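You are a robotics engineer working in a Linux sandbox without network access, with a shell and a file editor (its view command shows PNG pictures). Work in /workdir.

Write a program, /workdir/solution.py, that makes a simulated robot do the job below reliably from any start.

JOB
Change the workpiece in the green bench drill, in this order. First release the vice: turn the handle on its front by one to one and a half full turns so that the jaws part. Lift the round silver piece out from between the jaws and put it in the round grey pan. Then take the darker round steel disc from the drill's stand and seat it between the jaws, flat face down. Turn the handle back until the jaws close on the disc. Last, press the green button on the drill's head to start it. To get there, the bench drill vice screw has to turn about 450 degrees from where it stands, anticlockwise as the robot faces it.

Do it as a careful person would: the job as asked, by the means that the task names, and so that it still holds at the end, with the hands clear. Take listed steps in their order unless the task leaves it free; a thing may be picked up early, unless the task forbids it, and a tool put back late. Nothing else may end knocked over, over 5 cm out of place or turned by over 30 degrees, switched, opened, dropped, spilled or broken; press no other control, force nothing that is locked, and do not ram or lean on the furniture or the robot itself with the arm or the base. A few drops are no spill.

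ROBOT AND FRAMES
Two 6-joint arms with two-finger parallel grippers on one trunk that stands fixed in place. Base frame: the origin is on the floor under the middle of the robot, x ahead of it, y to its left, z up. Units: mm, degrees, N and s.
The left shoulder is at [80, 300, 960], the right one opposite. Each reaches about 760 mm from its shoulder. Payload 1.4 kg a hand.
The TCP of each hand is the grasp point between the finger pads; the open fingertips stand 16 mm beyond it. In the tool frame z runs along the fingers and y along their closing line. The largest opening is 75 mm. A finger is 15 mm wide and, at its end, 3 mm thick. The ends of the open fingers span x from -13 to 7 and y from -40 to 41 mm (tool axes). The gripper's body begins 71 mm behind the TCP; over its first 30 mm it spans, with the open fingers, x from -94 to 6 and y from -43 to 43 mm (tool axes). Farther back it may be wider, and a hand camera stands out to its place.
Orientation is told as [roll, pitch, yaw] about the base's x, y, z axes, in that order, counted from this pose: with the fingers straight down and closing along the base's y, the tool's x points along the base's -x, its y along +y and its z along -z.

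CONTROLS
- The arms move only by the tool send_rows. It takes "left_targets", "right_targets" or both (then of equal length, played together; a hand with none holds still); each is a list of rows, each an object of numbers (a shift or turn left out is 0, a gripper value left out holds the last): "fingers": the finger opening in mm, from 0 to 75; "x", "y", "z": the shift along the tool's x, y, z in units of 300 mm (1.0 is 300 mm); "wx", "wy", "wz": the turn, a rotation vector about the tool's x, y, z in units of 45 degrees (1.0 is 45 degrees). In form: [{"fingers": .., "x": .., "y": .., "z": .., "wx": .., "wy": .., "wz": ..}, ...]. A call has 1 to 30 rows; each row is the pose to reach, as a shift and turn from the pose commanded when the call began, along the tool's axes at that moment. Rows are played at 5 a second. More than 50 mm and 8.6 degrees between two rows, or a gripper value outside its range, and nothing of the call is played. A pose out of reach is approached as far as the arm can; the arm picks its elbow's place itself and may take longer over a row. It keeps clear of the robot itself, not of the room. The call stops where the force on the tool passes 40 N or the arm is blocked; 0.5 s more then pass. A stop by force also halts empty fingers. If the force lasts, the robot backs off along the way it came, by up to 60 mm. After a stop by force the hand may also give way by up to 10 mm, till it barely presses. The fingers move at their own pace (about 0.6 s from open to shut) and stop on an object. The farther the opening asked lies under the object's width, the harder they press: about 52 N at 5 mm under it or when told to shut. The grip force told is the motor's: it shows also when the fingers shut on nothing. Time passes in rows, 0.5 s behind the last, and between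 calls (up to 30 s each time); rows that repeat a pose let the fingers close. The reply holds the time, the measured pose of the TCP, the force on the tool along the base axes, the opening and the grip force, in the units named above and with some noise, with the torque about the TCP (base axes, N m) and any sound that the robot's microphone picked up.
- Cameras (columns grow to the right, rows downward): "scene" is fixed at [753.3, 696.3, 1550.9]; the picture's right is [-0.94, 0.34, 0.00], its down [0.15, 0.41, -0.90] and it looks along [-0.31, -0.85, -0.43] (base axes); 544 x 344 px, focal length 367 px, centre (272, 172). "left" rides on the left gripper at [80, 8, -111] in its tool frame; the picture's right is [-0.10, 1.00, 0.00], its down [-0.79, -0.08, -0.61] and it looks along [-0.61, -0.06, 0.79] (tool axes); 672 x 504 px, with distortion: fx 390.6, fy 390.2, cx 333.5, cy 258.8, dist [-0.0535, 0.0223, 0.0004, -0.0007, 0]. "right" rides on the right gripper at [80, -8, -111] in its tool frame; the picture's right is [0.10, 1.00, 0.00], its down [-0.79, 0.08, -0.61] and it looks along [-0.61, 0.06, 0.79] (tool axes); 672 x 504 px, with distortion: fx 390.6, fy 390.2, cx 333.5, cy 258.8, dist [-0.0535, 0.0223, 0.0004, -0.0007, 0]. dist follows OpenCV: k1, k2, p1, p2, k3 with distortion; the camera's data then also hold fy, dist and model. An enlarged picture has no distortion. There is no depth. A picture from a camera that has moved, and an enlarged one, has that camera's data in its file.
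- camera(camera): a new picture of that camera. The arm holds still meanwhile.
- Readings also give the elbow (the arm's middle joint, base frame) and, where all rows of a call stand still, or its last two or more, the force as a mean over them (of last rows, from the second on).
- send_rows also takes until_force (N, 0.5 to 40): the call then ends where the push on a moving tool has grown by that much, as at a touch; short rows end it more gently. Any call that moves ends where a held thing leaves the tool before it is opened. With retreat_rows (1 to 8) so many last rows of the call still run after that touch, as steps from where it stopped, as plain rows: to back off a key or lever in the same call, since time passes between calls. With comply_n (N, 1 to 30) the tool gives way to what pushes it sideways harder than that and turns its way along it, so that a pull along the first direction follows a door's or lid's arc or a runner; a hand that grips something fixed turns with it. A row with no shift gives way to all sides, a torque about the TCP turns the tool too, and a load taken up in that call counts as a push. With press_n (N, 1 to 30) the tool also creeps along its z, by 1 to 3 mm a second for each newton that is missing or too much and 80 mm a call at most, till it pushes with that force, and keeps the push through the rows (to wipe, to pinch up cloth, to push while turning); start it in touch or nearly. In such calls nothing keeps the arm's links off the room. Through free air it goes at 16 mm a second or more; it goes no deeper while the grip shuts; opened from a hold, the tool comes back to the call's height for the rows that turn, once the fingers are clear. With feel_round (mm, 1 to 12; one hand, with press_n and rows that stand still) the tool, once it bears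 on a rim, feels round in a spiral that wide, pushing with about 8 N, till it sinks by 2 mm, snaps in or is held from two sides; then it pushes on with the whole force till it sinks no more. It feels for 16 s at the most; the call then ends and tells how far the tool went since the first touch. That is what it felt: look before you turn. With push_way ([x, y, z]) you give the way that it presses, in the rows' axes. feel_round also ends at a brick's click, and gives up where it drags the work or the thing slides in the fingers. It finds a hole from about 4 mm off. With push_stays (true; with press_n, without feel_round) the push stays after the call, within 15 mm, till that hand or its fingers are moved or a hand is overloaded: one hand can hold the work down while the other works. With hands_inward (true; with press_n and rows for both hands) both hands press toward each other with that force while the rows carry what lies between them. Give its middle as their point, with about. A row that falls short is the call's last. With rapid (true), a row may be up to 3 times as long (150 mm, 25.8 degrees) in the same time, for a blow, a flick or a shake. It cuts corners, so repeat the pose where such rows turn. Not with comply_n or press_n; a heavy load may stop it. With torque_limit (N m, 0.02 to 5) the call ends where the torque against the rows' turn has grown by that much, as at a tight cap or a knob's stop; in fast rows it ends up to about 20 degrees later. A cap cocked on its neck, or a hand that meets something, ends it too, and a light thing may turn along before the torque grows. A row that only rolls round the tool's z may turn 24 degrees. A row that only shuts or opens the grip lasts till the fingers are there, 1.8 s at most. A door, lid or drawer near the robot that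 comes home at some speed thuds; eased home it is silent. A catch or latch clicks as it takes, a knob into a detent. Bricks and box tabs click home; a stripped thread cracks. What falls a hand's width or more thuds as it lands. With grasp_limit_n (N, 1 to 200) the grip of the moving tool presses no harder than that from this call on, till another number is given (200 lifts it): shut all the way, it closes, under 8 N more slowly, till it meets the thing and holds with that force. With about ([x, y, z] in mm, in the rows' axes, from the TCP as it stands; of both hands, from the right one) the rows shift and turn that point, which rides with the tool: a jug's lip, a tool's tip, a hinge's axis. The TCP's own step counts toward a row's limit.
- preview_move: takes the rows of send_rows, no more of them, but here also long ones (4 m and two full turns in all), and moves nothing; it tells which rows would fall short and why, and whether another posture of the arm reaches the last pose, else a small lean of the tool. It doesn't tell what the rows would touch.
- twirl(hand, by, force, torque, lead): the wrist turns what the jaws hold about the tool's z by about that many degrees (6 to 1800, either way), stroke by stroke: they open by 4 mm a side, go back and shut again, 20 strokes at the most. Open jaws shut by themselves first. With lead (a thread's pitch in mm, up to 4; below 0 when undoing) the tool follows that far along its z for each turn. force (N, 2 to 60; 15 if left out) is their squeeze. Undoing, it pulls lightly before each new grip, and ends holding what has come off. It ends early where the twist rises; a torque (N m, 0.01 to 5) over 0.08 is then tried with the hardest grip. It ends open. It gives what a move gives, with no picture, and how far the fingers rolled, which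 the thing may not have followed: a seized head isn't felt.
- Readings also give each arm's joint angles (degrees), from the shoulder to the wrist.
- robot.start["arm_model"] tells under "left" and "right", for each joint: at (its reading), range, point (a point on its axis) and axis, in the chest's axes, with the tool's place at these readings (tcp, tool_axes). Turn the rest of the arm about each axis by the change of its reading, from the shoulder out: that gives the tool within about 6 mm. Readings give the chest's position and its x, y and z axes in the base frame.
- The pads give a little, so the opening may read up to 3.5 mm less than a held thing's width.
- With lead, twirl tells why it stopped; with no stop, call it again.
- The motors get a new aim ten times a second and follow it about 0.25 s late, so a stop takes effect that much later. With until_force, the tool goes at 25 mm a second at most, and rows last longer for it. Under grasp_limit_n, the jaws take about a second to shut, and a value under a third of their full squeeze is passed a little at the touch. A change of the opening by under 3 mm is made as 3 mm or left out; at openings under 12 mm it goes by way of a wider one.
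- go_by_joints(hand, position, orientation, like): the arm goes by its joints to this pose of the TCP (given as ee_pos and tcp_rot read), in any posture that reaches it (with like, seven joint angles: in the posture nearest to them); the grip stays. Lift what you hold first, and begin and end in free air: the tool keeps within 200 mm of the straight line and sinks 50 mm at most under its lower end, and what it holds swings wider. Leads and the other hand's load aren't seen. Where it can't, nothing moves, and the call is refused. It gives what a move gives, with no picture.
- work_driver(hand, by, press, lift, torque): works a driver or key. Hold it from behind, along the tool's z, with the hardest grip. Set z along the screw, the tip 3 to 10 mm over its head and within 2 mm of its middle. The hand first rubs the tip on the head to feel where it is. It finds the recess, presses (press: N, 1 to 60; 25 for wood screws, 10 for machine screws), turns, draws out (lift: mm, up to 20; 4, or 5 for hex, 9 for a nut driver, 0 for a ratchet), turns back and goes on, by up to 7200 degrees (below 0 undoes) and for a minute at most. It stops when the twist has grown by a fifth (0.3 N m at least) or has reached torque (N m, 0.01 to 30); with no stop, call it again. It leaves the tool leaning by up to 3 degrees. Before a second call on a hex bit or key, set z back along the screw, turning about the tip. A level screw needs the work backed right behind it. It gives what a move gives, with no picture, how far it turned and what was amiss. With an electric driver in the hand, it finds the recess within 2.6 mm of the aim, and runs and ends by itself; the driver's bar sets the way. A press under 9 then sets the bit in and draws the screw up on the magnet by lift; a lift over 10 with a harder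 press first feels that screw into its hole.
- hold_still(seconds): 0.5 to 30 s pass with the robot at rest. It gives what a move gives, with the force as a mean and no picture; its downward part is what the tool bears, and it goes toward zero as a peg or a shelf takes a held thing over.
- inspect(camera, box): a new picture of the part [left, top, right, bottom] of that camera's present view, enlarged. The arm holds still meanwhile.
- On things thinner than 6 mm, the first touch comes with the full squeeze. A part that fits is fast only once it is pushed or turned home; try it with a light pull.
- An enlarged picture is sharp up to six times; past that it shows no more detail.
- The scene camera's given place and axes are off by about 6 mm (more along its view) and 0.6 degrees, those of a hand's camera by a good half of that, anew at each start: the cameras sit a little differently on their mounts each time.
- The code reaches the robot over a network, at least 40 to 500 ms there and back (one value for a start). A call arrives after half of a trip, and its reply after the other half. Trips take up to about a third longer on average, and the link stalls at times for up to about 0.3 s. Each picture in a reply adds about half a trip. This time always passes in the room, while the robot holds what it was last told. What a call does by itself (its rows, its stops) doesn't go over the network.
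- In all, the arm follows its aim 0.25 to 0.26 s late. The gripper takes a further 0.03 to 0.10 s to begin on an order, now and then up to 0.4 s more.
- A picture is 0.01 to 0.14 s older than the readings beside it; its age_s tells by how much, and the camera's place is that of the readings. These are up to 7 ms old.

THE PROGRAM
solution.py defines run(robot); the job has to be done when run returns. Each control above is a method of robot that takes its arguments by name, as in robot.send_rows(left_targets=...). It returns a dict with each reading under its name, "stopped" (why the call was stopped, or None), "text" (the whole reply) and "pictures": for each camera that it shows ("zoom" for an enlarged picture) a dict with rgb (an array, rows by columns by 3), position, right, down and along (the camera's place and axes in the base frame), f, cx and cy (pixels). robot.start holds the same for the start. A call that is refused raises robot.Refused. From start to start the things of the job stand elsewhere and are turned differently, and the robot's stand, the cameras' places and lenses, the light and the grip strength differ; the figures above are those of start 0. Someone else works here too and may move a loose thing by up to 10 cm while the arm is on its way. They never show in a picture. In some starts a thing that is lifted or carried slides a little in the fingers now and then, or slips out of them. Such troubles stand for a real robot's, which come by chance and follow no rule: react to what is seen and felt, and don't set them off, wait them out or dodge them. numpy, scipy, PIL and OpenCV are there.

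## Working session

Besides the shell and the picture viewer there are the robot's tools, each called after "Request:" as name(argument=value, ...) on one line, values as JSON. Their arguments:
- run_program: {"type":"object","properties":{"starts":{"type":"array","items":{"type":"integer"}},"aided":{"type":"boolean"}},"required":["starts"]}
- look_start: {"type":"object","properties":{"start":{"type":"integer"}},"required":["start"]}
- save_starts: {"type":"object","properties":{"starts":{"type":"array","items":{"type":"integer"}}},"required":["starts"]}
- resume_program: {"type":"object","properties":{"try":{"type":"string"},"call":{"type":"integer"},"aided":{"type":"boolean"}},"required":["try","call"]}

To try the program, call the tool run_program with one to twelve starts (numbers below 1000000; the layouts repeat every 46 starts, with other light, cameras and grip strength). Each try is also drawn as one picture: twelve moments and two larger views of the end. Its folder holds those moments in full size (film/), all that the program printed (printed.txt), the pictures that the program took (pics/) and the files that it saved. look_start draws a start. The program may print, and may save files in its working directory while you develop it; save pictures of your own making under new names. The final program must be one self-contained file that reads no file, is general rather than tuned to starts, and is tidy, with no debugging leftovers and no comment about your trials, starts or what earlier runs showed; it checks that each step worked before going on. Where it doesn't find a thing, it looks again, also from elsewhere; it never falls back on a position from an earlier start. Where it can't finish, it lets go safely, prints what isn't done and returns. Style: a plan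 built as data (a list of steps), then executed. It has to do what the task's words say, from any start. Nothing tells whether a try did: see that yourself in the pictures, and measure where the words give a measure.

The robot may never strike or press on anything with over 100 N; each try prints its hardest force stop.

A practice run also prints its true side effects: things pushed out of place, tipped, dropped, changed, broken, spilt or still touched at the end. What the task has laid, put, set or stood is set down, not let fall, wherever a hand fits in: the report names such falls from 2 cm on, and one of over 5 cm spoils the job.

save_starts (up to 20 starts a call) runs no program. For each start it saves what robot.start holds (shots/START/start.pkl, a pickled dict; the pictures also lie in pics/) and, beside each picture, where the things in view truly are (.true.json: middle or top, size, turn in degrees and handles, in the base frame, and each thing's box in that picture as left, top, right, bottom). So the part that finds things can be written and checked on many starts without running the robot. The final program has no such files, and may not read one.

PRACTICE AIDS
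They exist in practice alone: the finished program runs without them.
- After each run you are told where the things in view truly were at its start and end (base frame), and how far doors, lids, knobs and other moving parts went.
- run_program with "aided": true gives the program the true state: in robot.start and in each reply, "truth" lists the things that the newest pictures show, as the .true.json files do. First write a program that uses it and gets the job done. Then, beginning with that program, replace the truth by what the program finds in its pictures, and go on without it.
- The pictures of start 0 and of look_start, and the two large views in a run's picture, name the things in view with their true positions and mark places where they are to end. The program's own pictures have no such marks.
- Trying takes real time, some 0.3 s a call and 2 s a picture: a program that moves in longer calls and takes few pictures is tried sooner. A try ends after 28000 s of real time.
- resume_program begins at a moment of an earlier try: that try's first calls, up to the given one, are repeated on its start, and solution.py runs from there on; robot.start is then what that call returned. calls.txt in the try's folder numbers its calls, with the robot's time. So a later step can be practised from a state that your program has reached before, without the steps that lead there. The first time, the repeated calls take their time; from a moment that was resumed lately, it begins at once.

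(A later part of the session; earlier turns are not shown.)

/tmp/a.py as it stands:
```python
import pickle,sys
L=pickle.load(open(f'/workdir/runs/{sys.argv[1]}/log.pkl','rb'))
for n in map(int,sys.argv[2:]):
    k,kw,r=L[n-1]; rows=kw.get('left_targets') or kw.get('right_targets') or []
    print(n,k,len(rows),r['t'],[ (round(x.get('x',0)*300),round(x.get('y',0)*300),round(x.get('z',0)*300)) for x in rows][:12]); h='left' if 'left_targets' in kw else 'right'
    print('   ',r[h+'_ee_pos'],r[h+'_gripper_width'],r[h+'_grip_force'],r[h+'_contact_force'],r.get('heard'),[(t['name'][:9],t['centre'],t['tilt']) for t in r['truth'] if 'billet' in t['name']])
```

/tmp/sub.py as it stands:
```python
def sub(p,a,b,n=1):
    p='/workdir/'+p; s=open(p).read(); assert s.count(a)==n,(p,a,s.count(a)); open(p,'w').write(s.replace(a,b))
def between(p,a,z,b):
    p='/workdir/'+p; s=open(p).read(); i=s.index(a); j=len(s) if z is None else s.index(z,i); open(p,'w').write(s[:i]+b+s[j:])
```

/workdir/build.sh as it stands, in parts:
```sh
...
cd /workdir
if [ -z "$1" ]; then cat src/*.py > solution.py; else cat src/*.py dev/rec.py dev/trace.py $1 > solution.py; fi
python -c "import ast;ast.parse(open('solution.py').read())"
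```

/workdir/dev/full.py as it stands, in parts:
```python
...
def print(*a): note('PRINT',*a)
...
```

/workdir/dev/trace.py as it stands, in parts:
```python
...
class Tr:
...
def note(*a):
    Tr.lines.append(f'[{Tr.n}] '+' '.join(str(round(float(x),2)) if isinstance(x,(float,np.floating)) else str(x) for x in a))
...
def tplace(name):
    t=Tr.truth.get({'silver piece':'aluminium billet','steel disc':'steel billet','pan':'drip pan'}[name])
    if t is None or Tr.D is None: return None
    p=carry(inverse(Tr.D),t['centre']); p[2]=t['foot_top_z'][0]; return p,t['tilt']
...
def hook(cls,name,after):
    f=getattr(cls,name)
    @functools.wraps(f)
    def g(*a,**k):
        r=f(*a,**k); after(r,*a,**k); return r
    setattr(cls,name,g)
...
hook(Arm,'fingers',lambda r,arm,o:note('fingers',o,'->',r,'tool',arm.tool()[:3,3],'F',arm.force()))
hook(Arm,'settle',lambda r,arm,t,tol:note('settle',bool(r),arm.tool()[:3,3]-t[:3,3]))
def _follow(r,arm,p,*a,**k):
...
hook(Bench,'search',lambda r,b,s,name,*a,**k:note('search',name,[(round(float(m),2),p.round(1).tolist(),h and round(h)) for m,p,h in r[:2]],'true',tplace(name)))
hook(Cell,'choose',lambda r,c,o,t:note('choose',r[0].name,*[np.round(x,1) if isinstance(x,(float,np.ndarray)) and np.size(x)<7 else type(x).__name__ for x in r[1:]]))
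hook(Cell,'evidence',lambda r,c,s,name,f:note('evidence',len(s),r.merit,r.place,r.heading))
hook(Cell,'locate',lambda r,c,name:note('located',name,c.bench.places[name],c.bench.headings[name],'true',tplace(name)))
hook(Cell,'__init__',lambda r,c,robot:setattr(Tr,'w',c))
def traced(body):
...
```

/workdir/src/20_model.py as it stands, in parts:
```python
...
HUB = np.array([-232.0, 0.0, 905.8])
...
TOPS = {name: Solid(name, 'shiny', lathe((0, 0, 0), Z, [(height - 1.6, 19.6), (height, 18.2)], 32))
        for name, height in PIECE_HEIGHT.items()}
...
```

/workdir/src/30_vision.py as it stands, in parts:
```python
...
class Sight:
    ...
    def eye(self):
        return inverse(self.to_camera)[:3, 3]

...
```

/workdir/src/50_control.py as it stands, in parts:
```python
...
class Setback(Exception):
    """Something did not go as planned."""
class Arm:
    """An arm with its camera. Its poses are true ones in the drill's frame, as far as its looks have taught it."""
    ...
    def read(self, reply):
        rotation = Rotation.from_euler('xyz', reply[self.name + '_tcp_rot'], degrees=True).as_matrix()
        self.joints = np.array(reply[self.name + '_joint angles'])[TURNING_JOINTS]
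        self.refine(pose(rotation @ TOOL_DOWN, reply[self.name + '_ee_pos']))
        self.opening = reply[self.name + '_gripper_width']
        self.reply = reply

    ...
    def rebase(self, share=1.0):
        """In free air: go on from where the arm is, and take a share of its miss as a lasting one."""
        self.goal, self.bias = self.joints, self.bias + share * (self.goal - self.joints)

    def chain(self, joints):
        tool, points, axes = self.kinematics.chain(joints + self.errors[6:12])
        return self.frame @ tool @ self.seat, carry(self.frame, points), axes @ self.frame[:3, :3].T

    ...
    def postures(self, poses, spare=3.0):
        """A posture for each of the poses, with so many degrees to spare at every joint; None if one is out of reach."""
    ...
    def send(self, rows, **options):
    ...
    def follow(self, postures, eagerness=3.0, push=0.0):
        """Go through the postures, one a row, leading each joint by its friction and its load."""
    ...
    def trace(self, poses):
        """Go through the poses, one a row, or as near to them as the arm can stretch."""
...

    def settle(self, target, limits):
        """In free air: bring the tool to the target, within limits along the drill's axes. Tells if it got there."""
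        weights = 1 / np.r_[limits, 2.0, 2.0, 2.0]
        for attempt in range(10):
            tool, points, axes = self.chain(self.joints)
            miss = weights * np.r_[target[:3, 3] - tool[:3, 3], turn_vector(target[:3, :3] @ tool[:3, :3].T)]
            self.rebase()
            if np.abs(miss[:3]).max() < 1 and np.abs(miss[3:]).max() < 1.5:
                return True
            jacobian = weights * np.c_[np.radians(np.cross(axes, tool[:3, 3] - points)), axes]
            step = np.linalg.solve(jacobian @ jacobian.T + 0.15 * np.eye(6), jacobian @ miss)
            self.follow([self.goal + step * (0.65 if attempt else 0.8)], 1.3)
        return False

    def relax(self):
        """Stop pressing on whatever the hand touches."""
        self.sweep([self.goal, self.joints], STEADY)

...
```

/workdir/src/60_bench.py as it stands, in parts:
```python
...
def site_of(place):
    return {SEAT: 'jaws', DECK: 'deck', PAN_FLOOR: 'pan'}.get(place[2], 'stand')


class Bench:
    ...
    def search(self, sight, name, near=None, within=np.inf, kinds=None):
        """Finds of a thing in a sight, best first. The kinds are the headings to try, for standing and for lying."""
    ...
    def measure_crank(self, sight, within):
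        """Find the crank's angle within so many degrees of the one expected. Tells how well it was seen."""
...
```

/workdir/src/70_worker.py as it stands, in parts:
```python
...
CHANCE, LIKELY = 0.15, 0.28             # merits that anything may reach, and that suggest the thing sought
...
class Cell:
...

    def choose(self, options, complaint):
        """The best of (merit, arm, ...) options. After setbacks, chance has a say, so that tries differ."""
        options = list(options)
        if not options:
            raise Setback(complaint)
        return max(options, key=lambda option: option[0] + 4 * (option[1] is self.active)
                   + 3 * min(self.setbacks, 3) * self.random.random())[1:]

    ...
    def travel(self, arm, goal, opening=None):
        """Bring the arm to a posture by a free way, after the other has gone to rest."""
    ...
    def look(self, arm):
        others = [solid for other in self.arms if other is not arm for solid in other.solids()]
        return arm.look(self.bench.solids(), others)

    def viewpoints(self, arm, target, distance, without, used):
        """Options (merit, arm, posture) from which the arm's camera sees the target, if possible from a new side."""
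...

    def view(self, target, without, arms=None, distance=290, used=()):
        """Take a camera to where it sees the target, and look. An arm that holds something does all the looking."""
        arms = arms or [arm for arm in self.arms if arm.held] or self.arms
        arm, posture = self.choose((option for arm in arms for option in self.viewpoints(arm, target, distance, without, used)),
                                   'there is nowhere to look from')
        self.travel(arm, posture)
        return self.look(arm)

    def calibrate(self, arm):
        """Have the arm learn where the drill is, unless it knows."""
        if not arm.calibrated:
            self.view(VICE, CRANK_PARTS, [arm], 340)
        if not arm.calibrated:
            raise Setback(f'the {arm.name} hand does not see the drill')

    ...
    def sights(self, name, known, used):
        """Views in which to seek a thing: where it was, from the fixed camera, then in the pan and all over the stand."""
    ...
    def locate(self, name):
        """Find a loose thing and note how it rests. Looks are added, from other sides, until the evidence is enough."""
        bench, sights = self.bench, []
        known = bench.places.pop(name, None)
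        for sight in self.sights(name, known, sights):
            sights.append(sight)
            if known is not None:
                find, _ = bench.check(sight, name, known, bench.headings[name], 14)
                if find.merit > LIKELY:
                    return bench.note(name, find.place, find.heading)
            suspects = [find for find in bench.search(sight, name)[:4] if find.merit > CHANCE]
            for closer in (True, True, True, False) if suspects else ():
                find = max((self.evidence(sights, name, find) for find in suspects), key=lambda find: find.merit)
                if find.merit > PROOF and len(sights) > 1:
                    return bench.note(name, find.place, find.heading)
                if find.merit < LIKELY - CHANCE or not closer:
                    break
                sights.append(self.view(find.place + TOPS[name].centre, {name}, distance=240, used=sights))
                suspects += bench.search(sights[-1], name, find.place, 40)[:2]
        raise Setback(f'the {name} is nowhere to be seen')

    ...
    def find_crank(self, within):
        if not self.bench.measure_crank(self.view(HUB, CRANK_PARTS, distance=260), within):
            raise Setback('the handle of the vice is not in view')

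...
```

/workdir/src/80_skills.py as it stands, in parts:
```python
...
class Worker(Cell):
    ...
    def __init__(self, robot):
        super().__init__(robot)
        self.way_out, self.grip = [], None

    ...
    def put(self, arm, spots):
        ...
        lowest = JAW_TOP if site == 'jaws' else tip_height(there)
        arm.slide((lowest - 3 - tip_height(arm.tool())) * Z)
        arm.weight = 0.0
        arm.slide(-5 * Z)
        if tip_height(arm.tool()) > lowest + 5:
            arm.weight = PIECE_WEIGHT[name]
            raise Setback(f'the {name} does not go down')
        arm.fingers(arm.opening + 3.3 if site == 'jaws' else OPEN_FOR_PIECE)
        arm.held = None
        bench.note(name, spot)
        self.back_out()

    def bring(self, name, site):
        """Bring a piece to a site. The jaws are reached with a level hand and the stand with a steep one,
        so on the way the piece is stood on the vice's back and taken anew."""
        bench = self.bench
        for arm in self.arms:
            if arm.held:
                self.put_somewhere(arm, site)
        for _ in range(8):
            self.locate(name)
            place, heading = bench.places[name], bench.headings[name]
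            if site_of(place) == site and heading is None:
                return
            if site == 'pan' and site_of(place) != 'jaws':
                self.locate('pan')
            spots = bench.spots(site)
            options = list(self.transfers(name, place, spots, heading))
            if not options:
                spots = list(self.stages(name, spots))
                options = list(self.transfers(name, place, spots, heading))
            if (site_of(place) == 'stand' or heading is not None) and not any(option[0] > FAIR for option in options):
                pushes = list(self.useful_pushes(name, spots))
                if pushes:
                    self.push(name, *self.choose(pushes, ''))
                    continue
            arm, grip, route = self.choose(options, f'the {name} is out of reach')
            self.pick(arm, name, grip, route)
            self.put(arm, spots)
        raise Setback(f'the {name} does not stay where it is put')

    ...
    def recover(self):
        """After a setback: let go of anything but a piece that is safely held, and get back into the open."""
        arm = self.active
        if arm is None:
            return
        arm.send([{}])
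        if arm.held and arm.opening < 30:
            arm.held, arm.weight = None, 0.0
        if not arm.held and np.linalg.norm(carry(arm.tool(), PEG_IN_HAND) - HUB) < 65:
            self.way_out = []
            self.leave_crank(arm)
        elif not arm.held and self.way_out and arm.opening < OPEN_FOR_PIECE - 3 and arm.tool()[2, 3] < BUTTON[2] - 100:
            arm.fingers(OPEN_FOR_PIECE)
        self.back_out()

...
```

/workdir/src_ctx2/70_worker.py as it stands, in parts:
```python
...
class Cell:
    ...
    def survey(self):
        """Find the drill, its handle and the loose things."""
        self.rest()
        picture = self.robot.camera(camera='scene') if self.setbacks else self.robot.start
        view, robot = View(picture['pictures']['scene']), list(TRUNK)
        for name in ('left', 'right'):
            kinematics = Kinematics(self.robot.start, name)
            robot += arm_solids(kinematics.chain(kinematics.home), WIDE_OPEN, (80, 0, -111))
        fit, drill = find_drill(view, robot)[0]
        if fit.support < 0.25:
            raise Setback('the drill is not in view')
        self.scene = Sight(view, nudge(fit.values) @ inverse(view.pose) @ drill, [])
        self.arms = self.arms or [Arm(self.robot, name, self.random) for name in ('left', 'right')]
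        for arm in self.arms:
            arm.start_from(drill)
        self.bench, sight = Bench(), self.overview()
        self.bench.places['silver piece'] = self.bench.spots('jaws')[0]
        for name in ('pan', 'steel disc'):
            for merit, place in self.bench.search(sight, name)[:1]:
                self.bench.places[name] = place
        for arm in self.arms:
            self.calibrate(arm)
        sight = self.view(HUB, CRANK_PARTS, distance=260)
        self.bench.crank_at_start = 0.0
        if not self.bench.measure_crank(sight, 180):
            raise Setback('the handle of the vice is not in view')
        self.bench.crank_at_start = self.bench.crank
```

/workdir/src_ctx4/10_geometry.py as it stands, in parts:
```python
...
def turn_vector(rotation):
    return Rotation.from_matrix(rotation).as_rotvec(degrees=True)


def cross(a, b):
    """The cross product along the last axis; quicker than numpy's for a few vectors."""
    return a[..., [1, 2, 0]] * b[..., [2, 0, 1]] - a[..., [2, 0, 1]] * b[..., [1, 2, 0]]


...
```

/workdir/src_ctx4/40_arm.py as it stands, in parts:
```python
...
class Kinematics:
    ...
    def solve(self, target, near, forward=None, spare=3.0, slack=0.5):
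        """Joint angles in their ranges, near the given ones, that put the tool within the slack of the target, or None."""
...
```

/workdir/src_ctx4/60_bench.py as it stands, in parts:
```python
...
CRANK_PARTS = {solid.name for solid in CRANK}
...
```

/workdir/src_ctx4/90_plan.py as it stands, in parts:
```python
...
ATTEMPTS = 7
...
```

View /workdir/v/a.png

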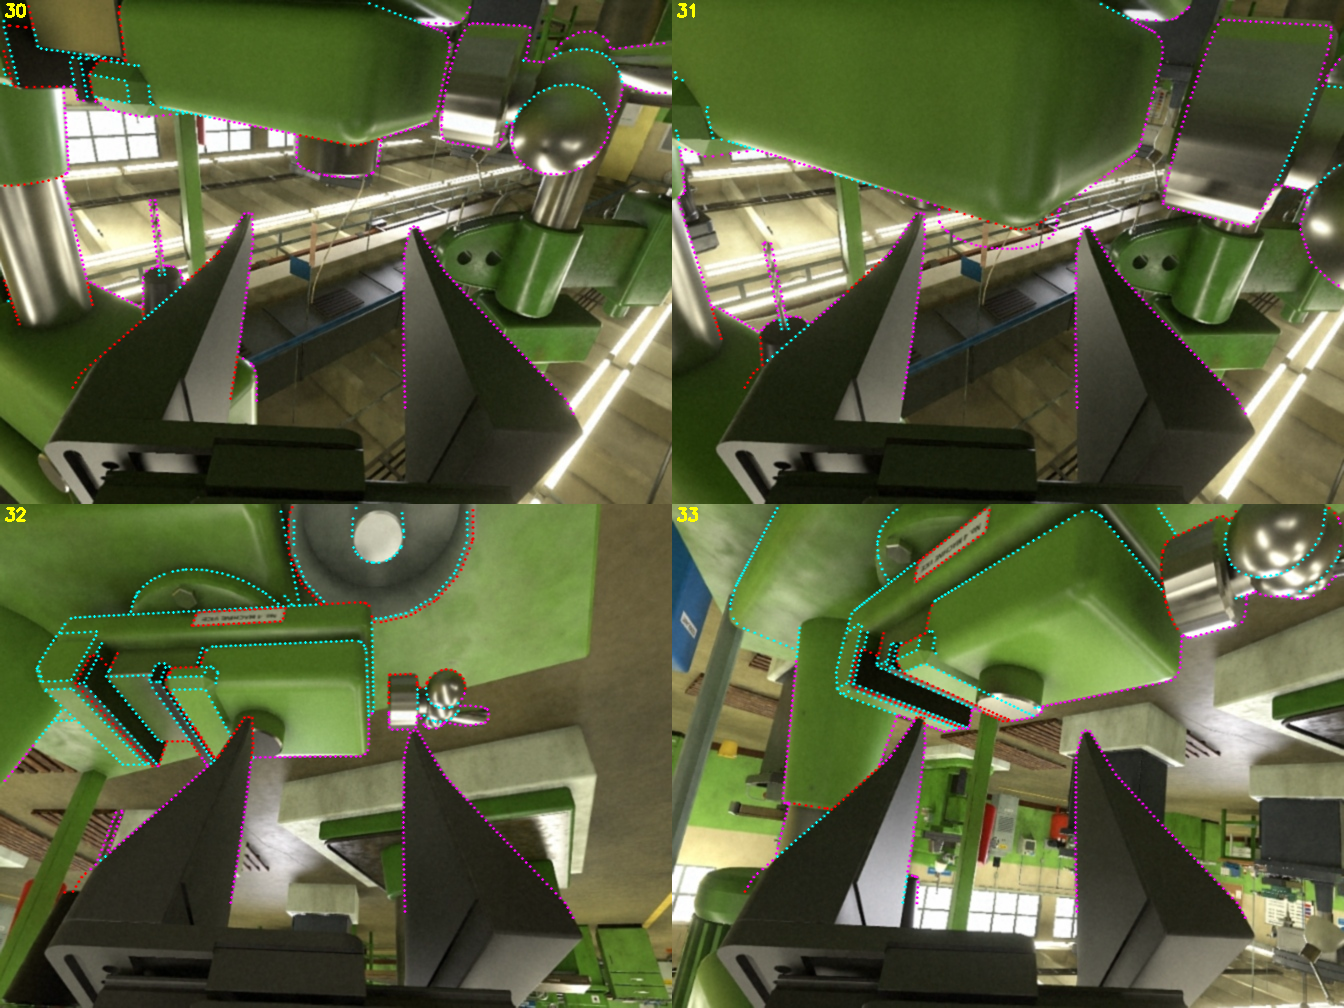

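```bash
cd /workdir; p(){ awk -F'[][]' -v a=$2 -v b=$3 '$2>=a && $2<=b' runs/$1/trace.txt | cut -c1-${4:-200}; }; p 018_start39 146 160 130; python /tmp/a.py 018_start39 144 147 150 157 2>&1 | cut -c1-200
```

```text
[146]   follow 1 miss [ 0.2  0.3 -0.3] dq [-0.   0.1  0.  -0.3  0.  -0.2] F [-0.8 -2.   0.5]
[146] settle True [-0.5  0.3 -0.2]
[147]   follow 2 miss [-0.5  2.5 10.3] dq [ 0.  -0.5 -0.1 -1.4 -0.1 -0.3] F [ 0.2 -0.3  3.7]
[148]   follow 1 miss [-0.2  2.5  7.5] dq [ 0.  -0.2 -0.4 -0.7  0.1  0. ] F [ 0.1 -1.5  4.6]
[149]   follow 1 miss [0.7 2.1 5.9] dq [-0.2 -0.2 -0.3 -0.5 -0.3  0. ] F [ 0.1 -0.8  4.5]
[150]   follow 1 miss [0.2 1.6 5.7] dq [ 0.  -0.2 -0.3 -0.4  0.2  0.1] F [0.8 1.4 5.3]
[151]   follow 1 miss [-0.4  1.4  5.4] dq [ 0.1 -0.2 -0.2 -0.5  0.  -0.3] F [0.  1.4 6.8]
[152]   follow 1 miss [1.  1.  5.3] dq [-0.1 -0.2  0.2 -1.2  0.  -0.1] F [-0.3  2.3  5.9]
[153]   follow 1 miss [-1.3  1.4  5. ] dq [ 0.1 -0.2 -0.  -0.8 -0.  -0.3] F [ 1.1 -1.4  4.7]
[154]   follow 1 miss [0.3 1.1 4.4] dq [-0.  -0.2 -0.  -0.7  0.  -0.1] F [0.7 0.2 7.6]
[155]   follow 1 miss [0.7 0.8 4.4] dq [-0.1 -0.3 -0.  -0.5 -0.1  0. ] F [ 0.5 -1.1  6.6]
[156]   follow 1 miss [-0.7  1.   4.2] dq [ 0.1 -0.2 -0.1 -0.5  0.2 -0. ] F [ 0.6 -2.9  9.1]
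[157]   follow 1 miss [-0.2  0.9  4.1] dq [-0.  -0.2 -0.  -0.5 -0.1 -0.1] F [ 0.5 -2.1  8. ]
[157] settle False [-0.4  1.4  6.4]
[158] fingers 0.0 -> 0.0 tool [-145.3   -9.   933.8] F [ 0.3 -1.7  6.8]
[158] PRINT setback: the fingers missed the steel disc
[160] fingers 58.0 -> 57.4 tool [-145.4  -10.6  933.6] F [-0.7 -1.9  5.7]
144 send_rows 7 236.4 [(7, 1, 15), (7, 1, 24), (7, 1, 34), (6, 2, 44), (6, 2, 54), (6, 2, 64), (5, 2, 74)]
    [596.2, -82.7, 974.2] 57.9 0.1 [-5.0, -2.4, -0.3] None [('aluminium', [529.0, -81.0, 788.0], 0), ('steel bil', [633.0, -111.0, 938.0], 0)]
147 send_rows 2 238.7 [(9, -2, -1), (15, -2, 0)]
    [599.5, -84.8, 972.9] 57.9 0.1 [-0.2, -0.3, 3.7] None [('aluminium', [529.0, -81.0, 788.0], 0), ('steel bil', [633.0, -111.0, 938.0], 0)]
150 send_rows 1 241.1 [(6, 0, -2)]
    [600.0, -85.6, 971.5] 57.9 0.1 [1.6, -0.1, 5.3] None [('aluminium', [529.0, -81.0, 788.0], 0), ('steel bil', [633.0, -111.0, 938.0], 0)]
157 send_rows 1 246.8 [(4, -1, 0)]
    [598.4, -85.4, 969.0] 57.9 0.0 [-1.7, -1.3, 8.0] None [('aluminium', [529.0, -81.0, 788.0], 0), ('steel bil', [633.0, -111.0, 938.0], 0)]
```

```bash
cd /workdir; grep -c "settle True" runs/018_*/trace.txt | cut -d: -f2 | tr '\n' ' '; grep "settle False" runs/018_*/trace.txt runs/017*/trace.txt | cut -c6-; cat > /tmp/b.py <<'E'
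import glob,re,numpy as np
# in-hand error: believed against true place of the held piece, at the last follow before each release
for f in sorted(glob.glob('/workdir/runs/018_*/trace.txt')):
    T=open(f).read().split('\n'); out=[]
    for i,l in enumerate(T):
        if 'fingers 58.0' in l and 'believed' in T[i-1]:
            m=re.search(r'array\(\[(.*?)\]\), (\d+)\) believed \[(.*?)\]',T[i-1]); t=np.array(m[1].split(','),float); b=np.array(m[3].split(),float); out.append(f'{t[2]:.0f}/{m[2]}:'+','.join(f'{x:.0f}' for x in b-t))
    print(f[17:25],*out, '| in-hand', *[l.split('in hand')[1].split()[0] for l in T if 'in hand' in l])
E
python /tmp/b.py
```

```text
43 43 43 51 16 49 43 47 43 59 54 52 018_start39/trace.txt:[157] settle False [-0.4  1.4  6.4]
_start1/ 928/2:-0,0,-1 774/1:-1,-1,-0 928/0:2,-1,-1 922/2:-0,1,-1 | in-hand 0.38 0.3 0.34 0.5 0.43 0.46 0.27 0.39 0.54 0.28 0.3 0.35
_start13 927/7:-1,-0,-0 774/1:-2,-0,-0 928/1:1,0,0 913/4:2,5,3 | in-hand 0.29 0.45 0.39 0.39 0.53 0.48 0.44 0.49 0.53 0.26 0.38 0.28
_start14 928/2:-0,2,-1 774/3:3,-0,1 928/2:7,4,0 916/1:-0,1,-2 | in-hand 0.29 0.28 0.3 0.51 0.44 0.41 0.41 0.57 0.52 0.26 0.29 0.24
_start17 927/7:0,2,1 774/2:2,0,0 928/2:-2,1,2 919/2:0,2,-3 | in-hand 0.29 0.32 0.31 0.53 0.47 0.52 0.38 0.49 0.47 0.27 0.28 0.31
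_start19 928/3:-1,-1,-3 | in-hand 0.32 0.35 0.36 0.31
_start21 928/1:-1,-0,-2 774/0:-4,0,1 928/1:1,-0,0 915/0:0,1,-1 | in-hand 0.32 0.41 0.33 0.54 0.38 0.39 0.49 0.49 0.51 0.37 0.41 0.25
_start28 928/2:-0,-0,-2 774/3:-2,-0,1 928/2:8,-2,1 918/1:1,-1,-0 | in-hand 0.32 0.41 0.38 0.46 0.56 0.48 0.53 0.54 0.56 0.3 0.42 0.29
_start31 928/4:2,2,-0 774/1:-1,-0,-1 928/1:-0,-0,-1 920/3:1,2,-2 | in-hand 0.27 0.3 0.39 0.32 0.69 0.43 0.49 0.5 0.48 0.3 0.26 0.33
_start34 927/6:0,-1,1 774/2:-0,3,-1 928/1:0,1,-1 917/0:0,1,-1 | in-hand 0.26 0.4 0.3 0.6 0.37 0.35 0.46 0.35 0.35 0.37 0.36 0.3
_start39 928/4:-1,-0,0 774/3:-3,5,-0 928/2:-1,2,-1 921/1:-2,-0,-1 | in-hand 0.42 0.37 0.33 0.5 0.45 0.47 0.71 0.62 0.42 0.32 0.5 0.54
_start5/ 927/4:0,0,1 774/2:-3,-0,1 928/2:-0,1,-0 915/1:-1,-0,-1 | in-hand 0.38 0.32 0.3 0.45 0.41 0.37 0.56 0.43 0.25 0.32 0.5 0.45
_start7/ 928/4:-1,-0,-1 774/2:-1,0,0 928/2:-1,1,-0 922/1:0,-0,-1 | in-hand 0.34 0.37 0.46 0.47 0.59 0.55 0.61 0.5 0.47 0.31 0.38 0.24
```

```bash
cd /workdir; python - <<'E'
exec(open('/tmp/sub.py').read())
p='src/50_control.py'
between(p,"    def settle(self","    def relax",'''    def settle(self, target, limits):
        """In free air: bring the tool to the target, within limits along the drill's axes."""
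        weights, bias = 1 / np.r_[limits, 2.0, 2.0, 2.0], self.bias
        for attempt in range(9):
            tool, points, axes = self.chain(self.joints)
            miss = weights * np.r_[target[:3, 3] - tool[:3, 3], turn_vector(target[:3, :3] @ tool[:3, :3].T)]
            self.rebase()
            if np.abs(miss[:3]).max() < 1 + attempt // 6 and np.abs(miss[3:]).max() < 1.5 + attempt // 6:
                return
            jacobian = weights * np.c_[np.radians(np.cross(axes, tool[:3, 3] - points)), axes]
            step = np.linalg.solve(jacobian @ jacobian.T + 0.15 * np.eye(6), jacobian @ miss)
            self.follow([self.goal + step * (0.65 if attempt else 0.8)], 1.3)
        self.bias = bias
        self.follow([self.joints])
        raise Setback(f'something is in the way of the {self.name} hand')

''')
p='src/70_worker.py'
between(p,"    def view(self","    def calibrate",'''    def view(self, target, without, arms=None, distance=290, used=()):
        """Take a camera to where it sees the target, if there is such a place, and look. A laden arm does all the looking."""
        arms = arms or [arm for arm in self.arms if arm.held] or self.arms
        options = [option for arm in arms for option in self.viewpoints(arm, target, distance, without, used)]
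        if not options:
            return None
        arm, posture = self.choose(options)
        self.travel(arm, posture)
        return self.look(arm)

''')
sub(p,"def choose(self, options, complaint):","def choose(self, options, complaint=''):")
sub(p,"for sight in self.sights(name, known, sights):","for sight in filter(None, self.sights(name, known, sights)):")
sub(p,'''                if find.merit < LIKELY - CHANCE or not closer:
                    break
                sights.append(self.view(find.place + TOPS[name].centre, {name}, distance=240, used=sights))
                suspects += bench.search(sights[-1], name, find.place, 40)[:2]
''','''                worth = closer and find.merit > LIKELY - CHANCE
                close_up = worth and self.view(find.place + TOPS[name].centre, {name}, distance=240, used=sights)
                if not close_up:
                    break
                sights.append(close_up)
                suspects += bench.search(close_up, name, find.place, 40)[:2]
''')
sub(p,"        if not self.bench.measure_crank(self.view(HUB, CRANK_PARTS, distance=260), within):","        sight = self.view(HUB, CRANK_PARTS, distance=260)\n        if not sight or not self.bench.measure_crank(sight, within):")
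p='src/80_skills.py'
sub(p,"*self.choose(pushes, '')","*self.choose(pushes)")
sub(p,"self.way_out, self.grip = [], None","self.way_out, self.grip, self.fallen = [], None, False")
sub(p,'''            if site_of(place) == site and heading is None:
                return
''','''            if site_of(place) == site and heading is None:
                if site == 'jaws' or not self.fallen:
                    return
                self.fallen = False
''')
sub(p,"        arm.held = None\n        bench.note(name, spot)","        arm.held, self.fallen = None, False\n        bench.note(name, spot)")
sub(p,"            arm.held, arm.weight = None, 0.0\n","            arm.held, arm.weight, self.fallen = None, 0.0, True\n")
sub(p,'''so on the way the piece is stood on the vice's back and taken anew."""''','''so on the way the piece is stood on the vice's back and taken anew.
        One that has fallen into the pan is lifted and set down properly."""''')
p='dev/trace.py'
sub(p,"note('settle',bool(r),","note('settle',")
sub(p,"lambda r,c,o,t:note('choose'","lambda r,c,o,*t:note('choose'")
sub(p,"hook(Cell,'__init__'","hook(Worker,'push',lambda r,w,name,arm,poses,end:note('pushed',name,'to',end,'true',tplace(name)))\nhook(Cell,'__init__'")
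E
cat > dev/drop.py <<'E'
# practice only: lets a carried piece fall, to try the recovery
_sweep=Arm.sweep; _follow0=Arm.follow; Tr.drops={'silver piece':2,'steel disc':1}; Tr.rng=np.random.default_rng(int(time.time()*1000)%100000)
def _dropping(arm,postures,*a,**k):
    if arm.held and len(postures)>=7 and Tr.drops[arm.held.name] and Tr.sweeping and arm.tool()[2,2]<-.45:
        Tr.drops[arm.held.name]-=1; cut=Tr.rng.integers(2,len(postures)); _follow0(arm,postures[:cut]); note('DROP',arm.held.name,tplace(arm.held.name))
        arm.send([{'fingers':52.}]); arm.send([{'fingers':0.}]*5); note('LANDED',tplace(arm.held.name)); raise Setback('dropped on purpose')
    return _follow0(arm,postures,*a,**k)
def _sweeping(arm,*a):
    Tr.sweeping=True
    try: return _sweep(arm,*a)
    finally: Tr.sweeping=False
Tr.sweeping=False; Arm.follow=_dropping; Arm.sweep=_sweeping; ATTEMPTS=5
_print=print
def print(*a): note('PRINT',*a)
run=traced(run)
E
export OMP_NUM_THREADS=1; timeout 500 python dev/mock.py 0 39 2>&1 | cut -c1-600; ./build.sh dev/drop.py
```

```text
0 {'silver': 'pan', 'steel ': 'jaws'} most 459 gap 40.0 started True calls 189 looks 50 worst (15.1, 76) cpu 22 []
39 {'silver': 'pan', 'steel ': 'jaws'} most 452 gap 40.0 started True calls 205 looks 52 worst (3.4, 85) cpu 16 []
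```

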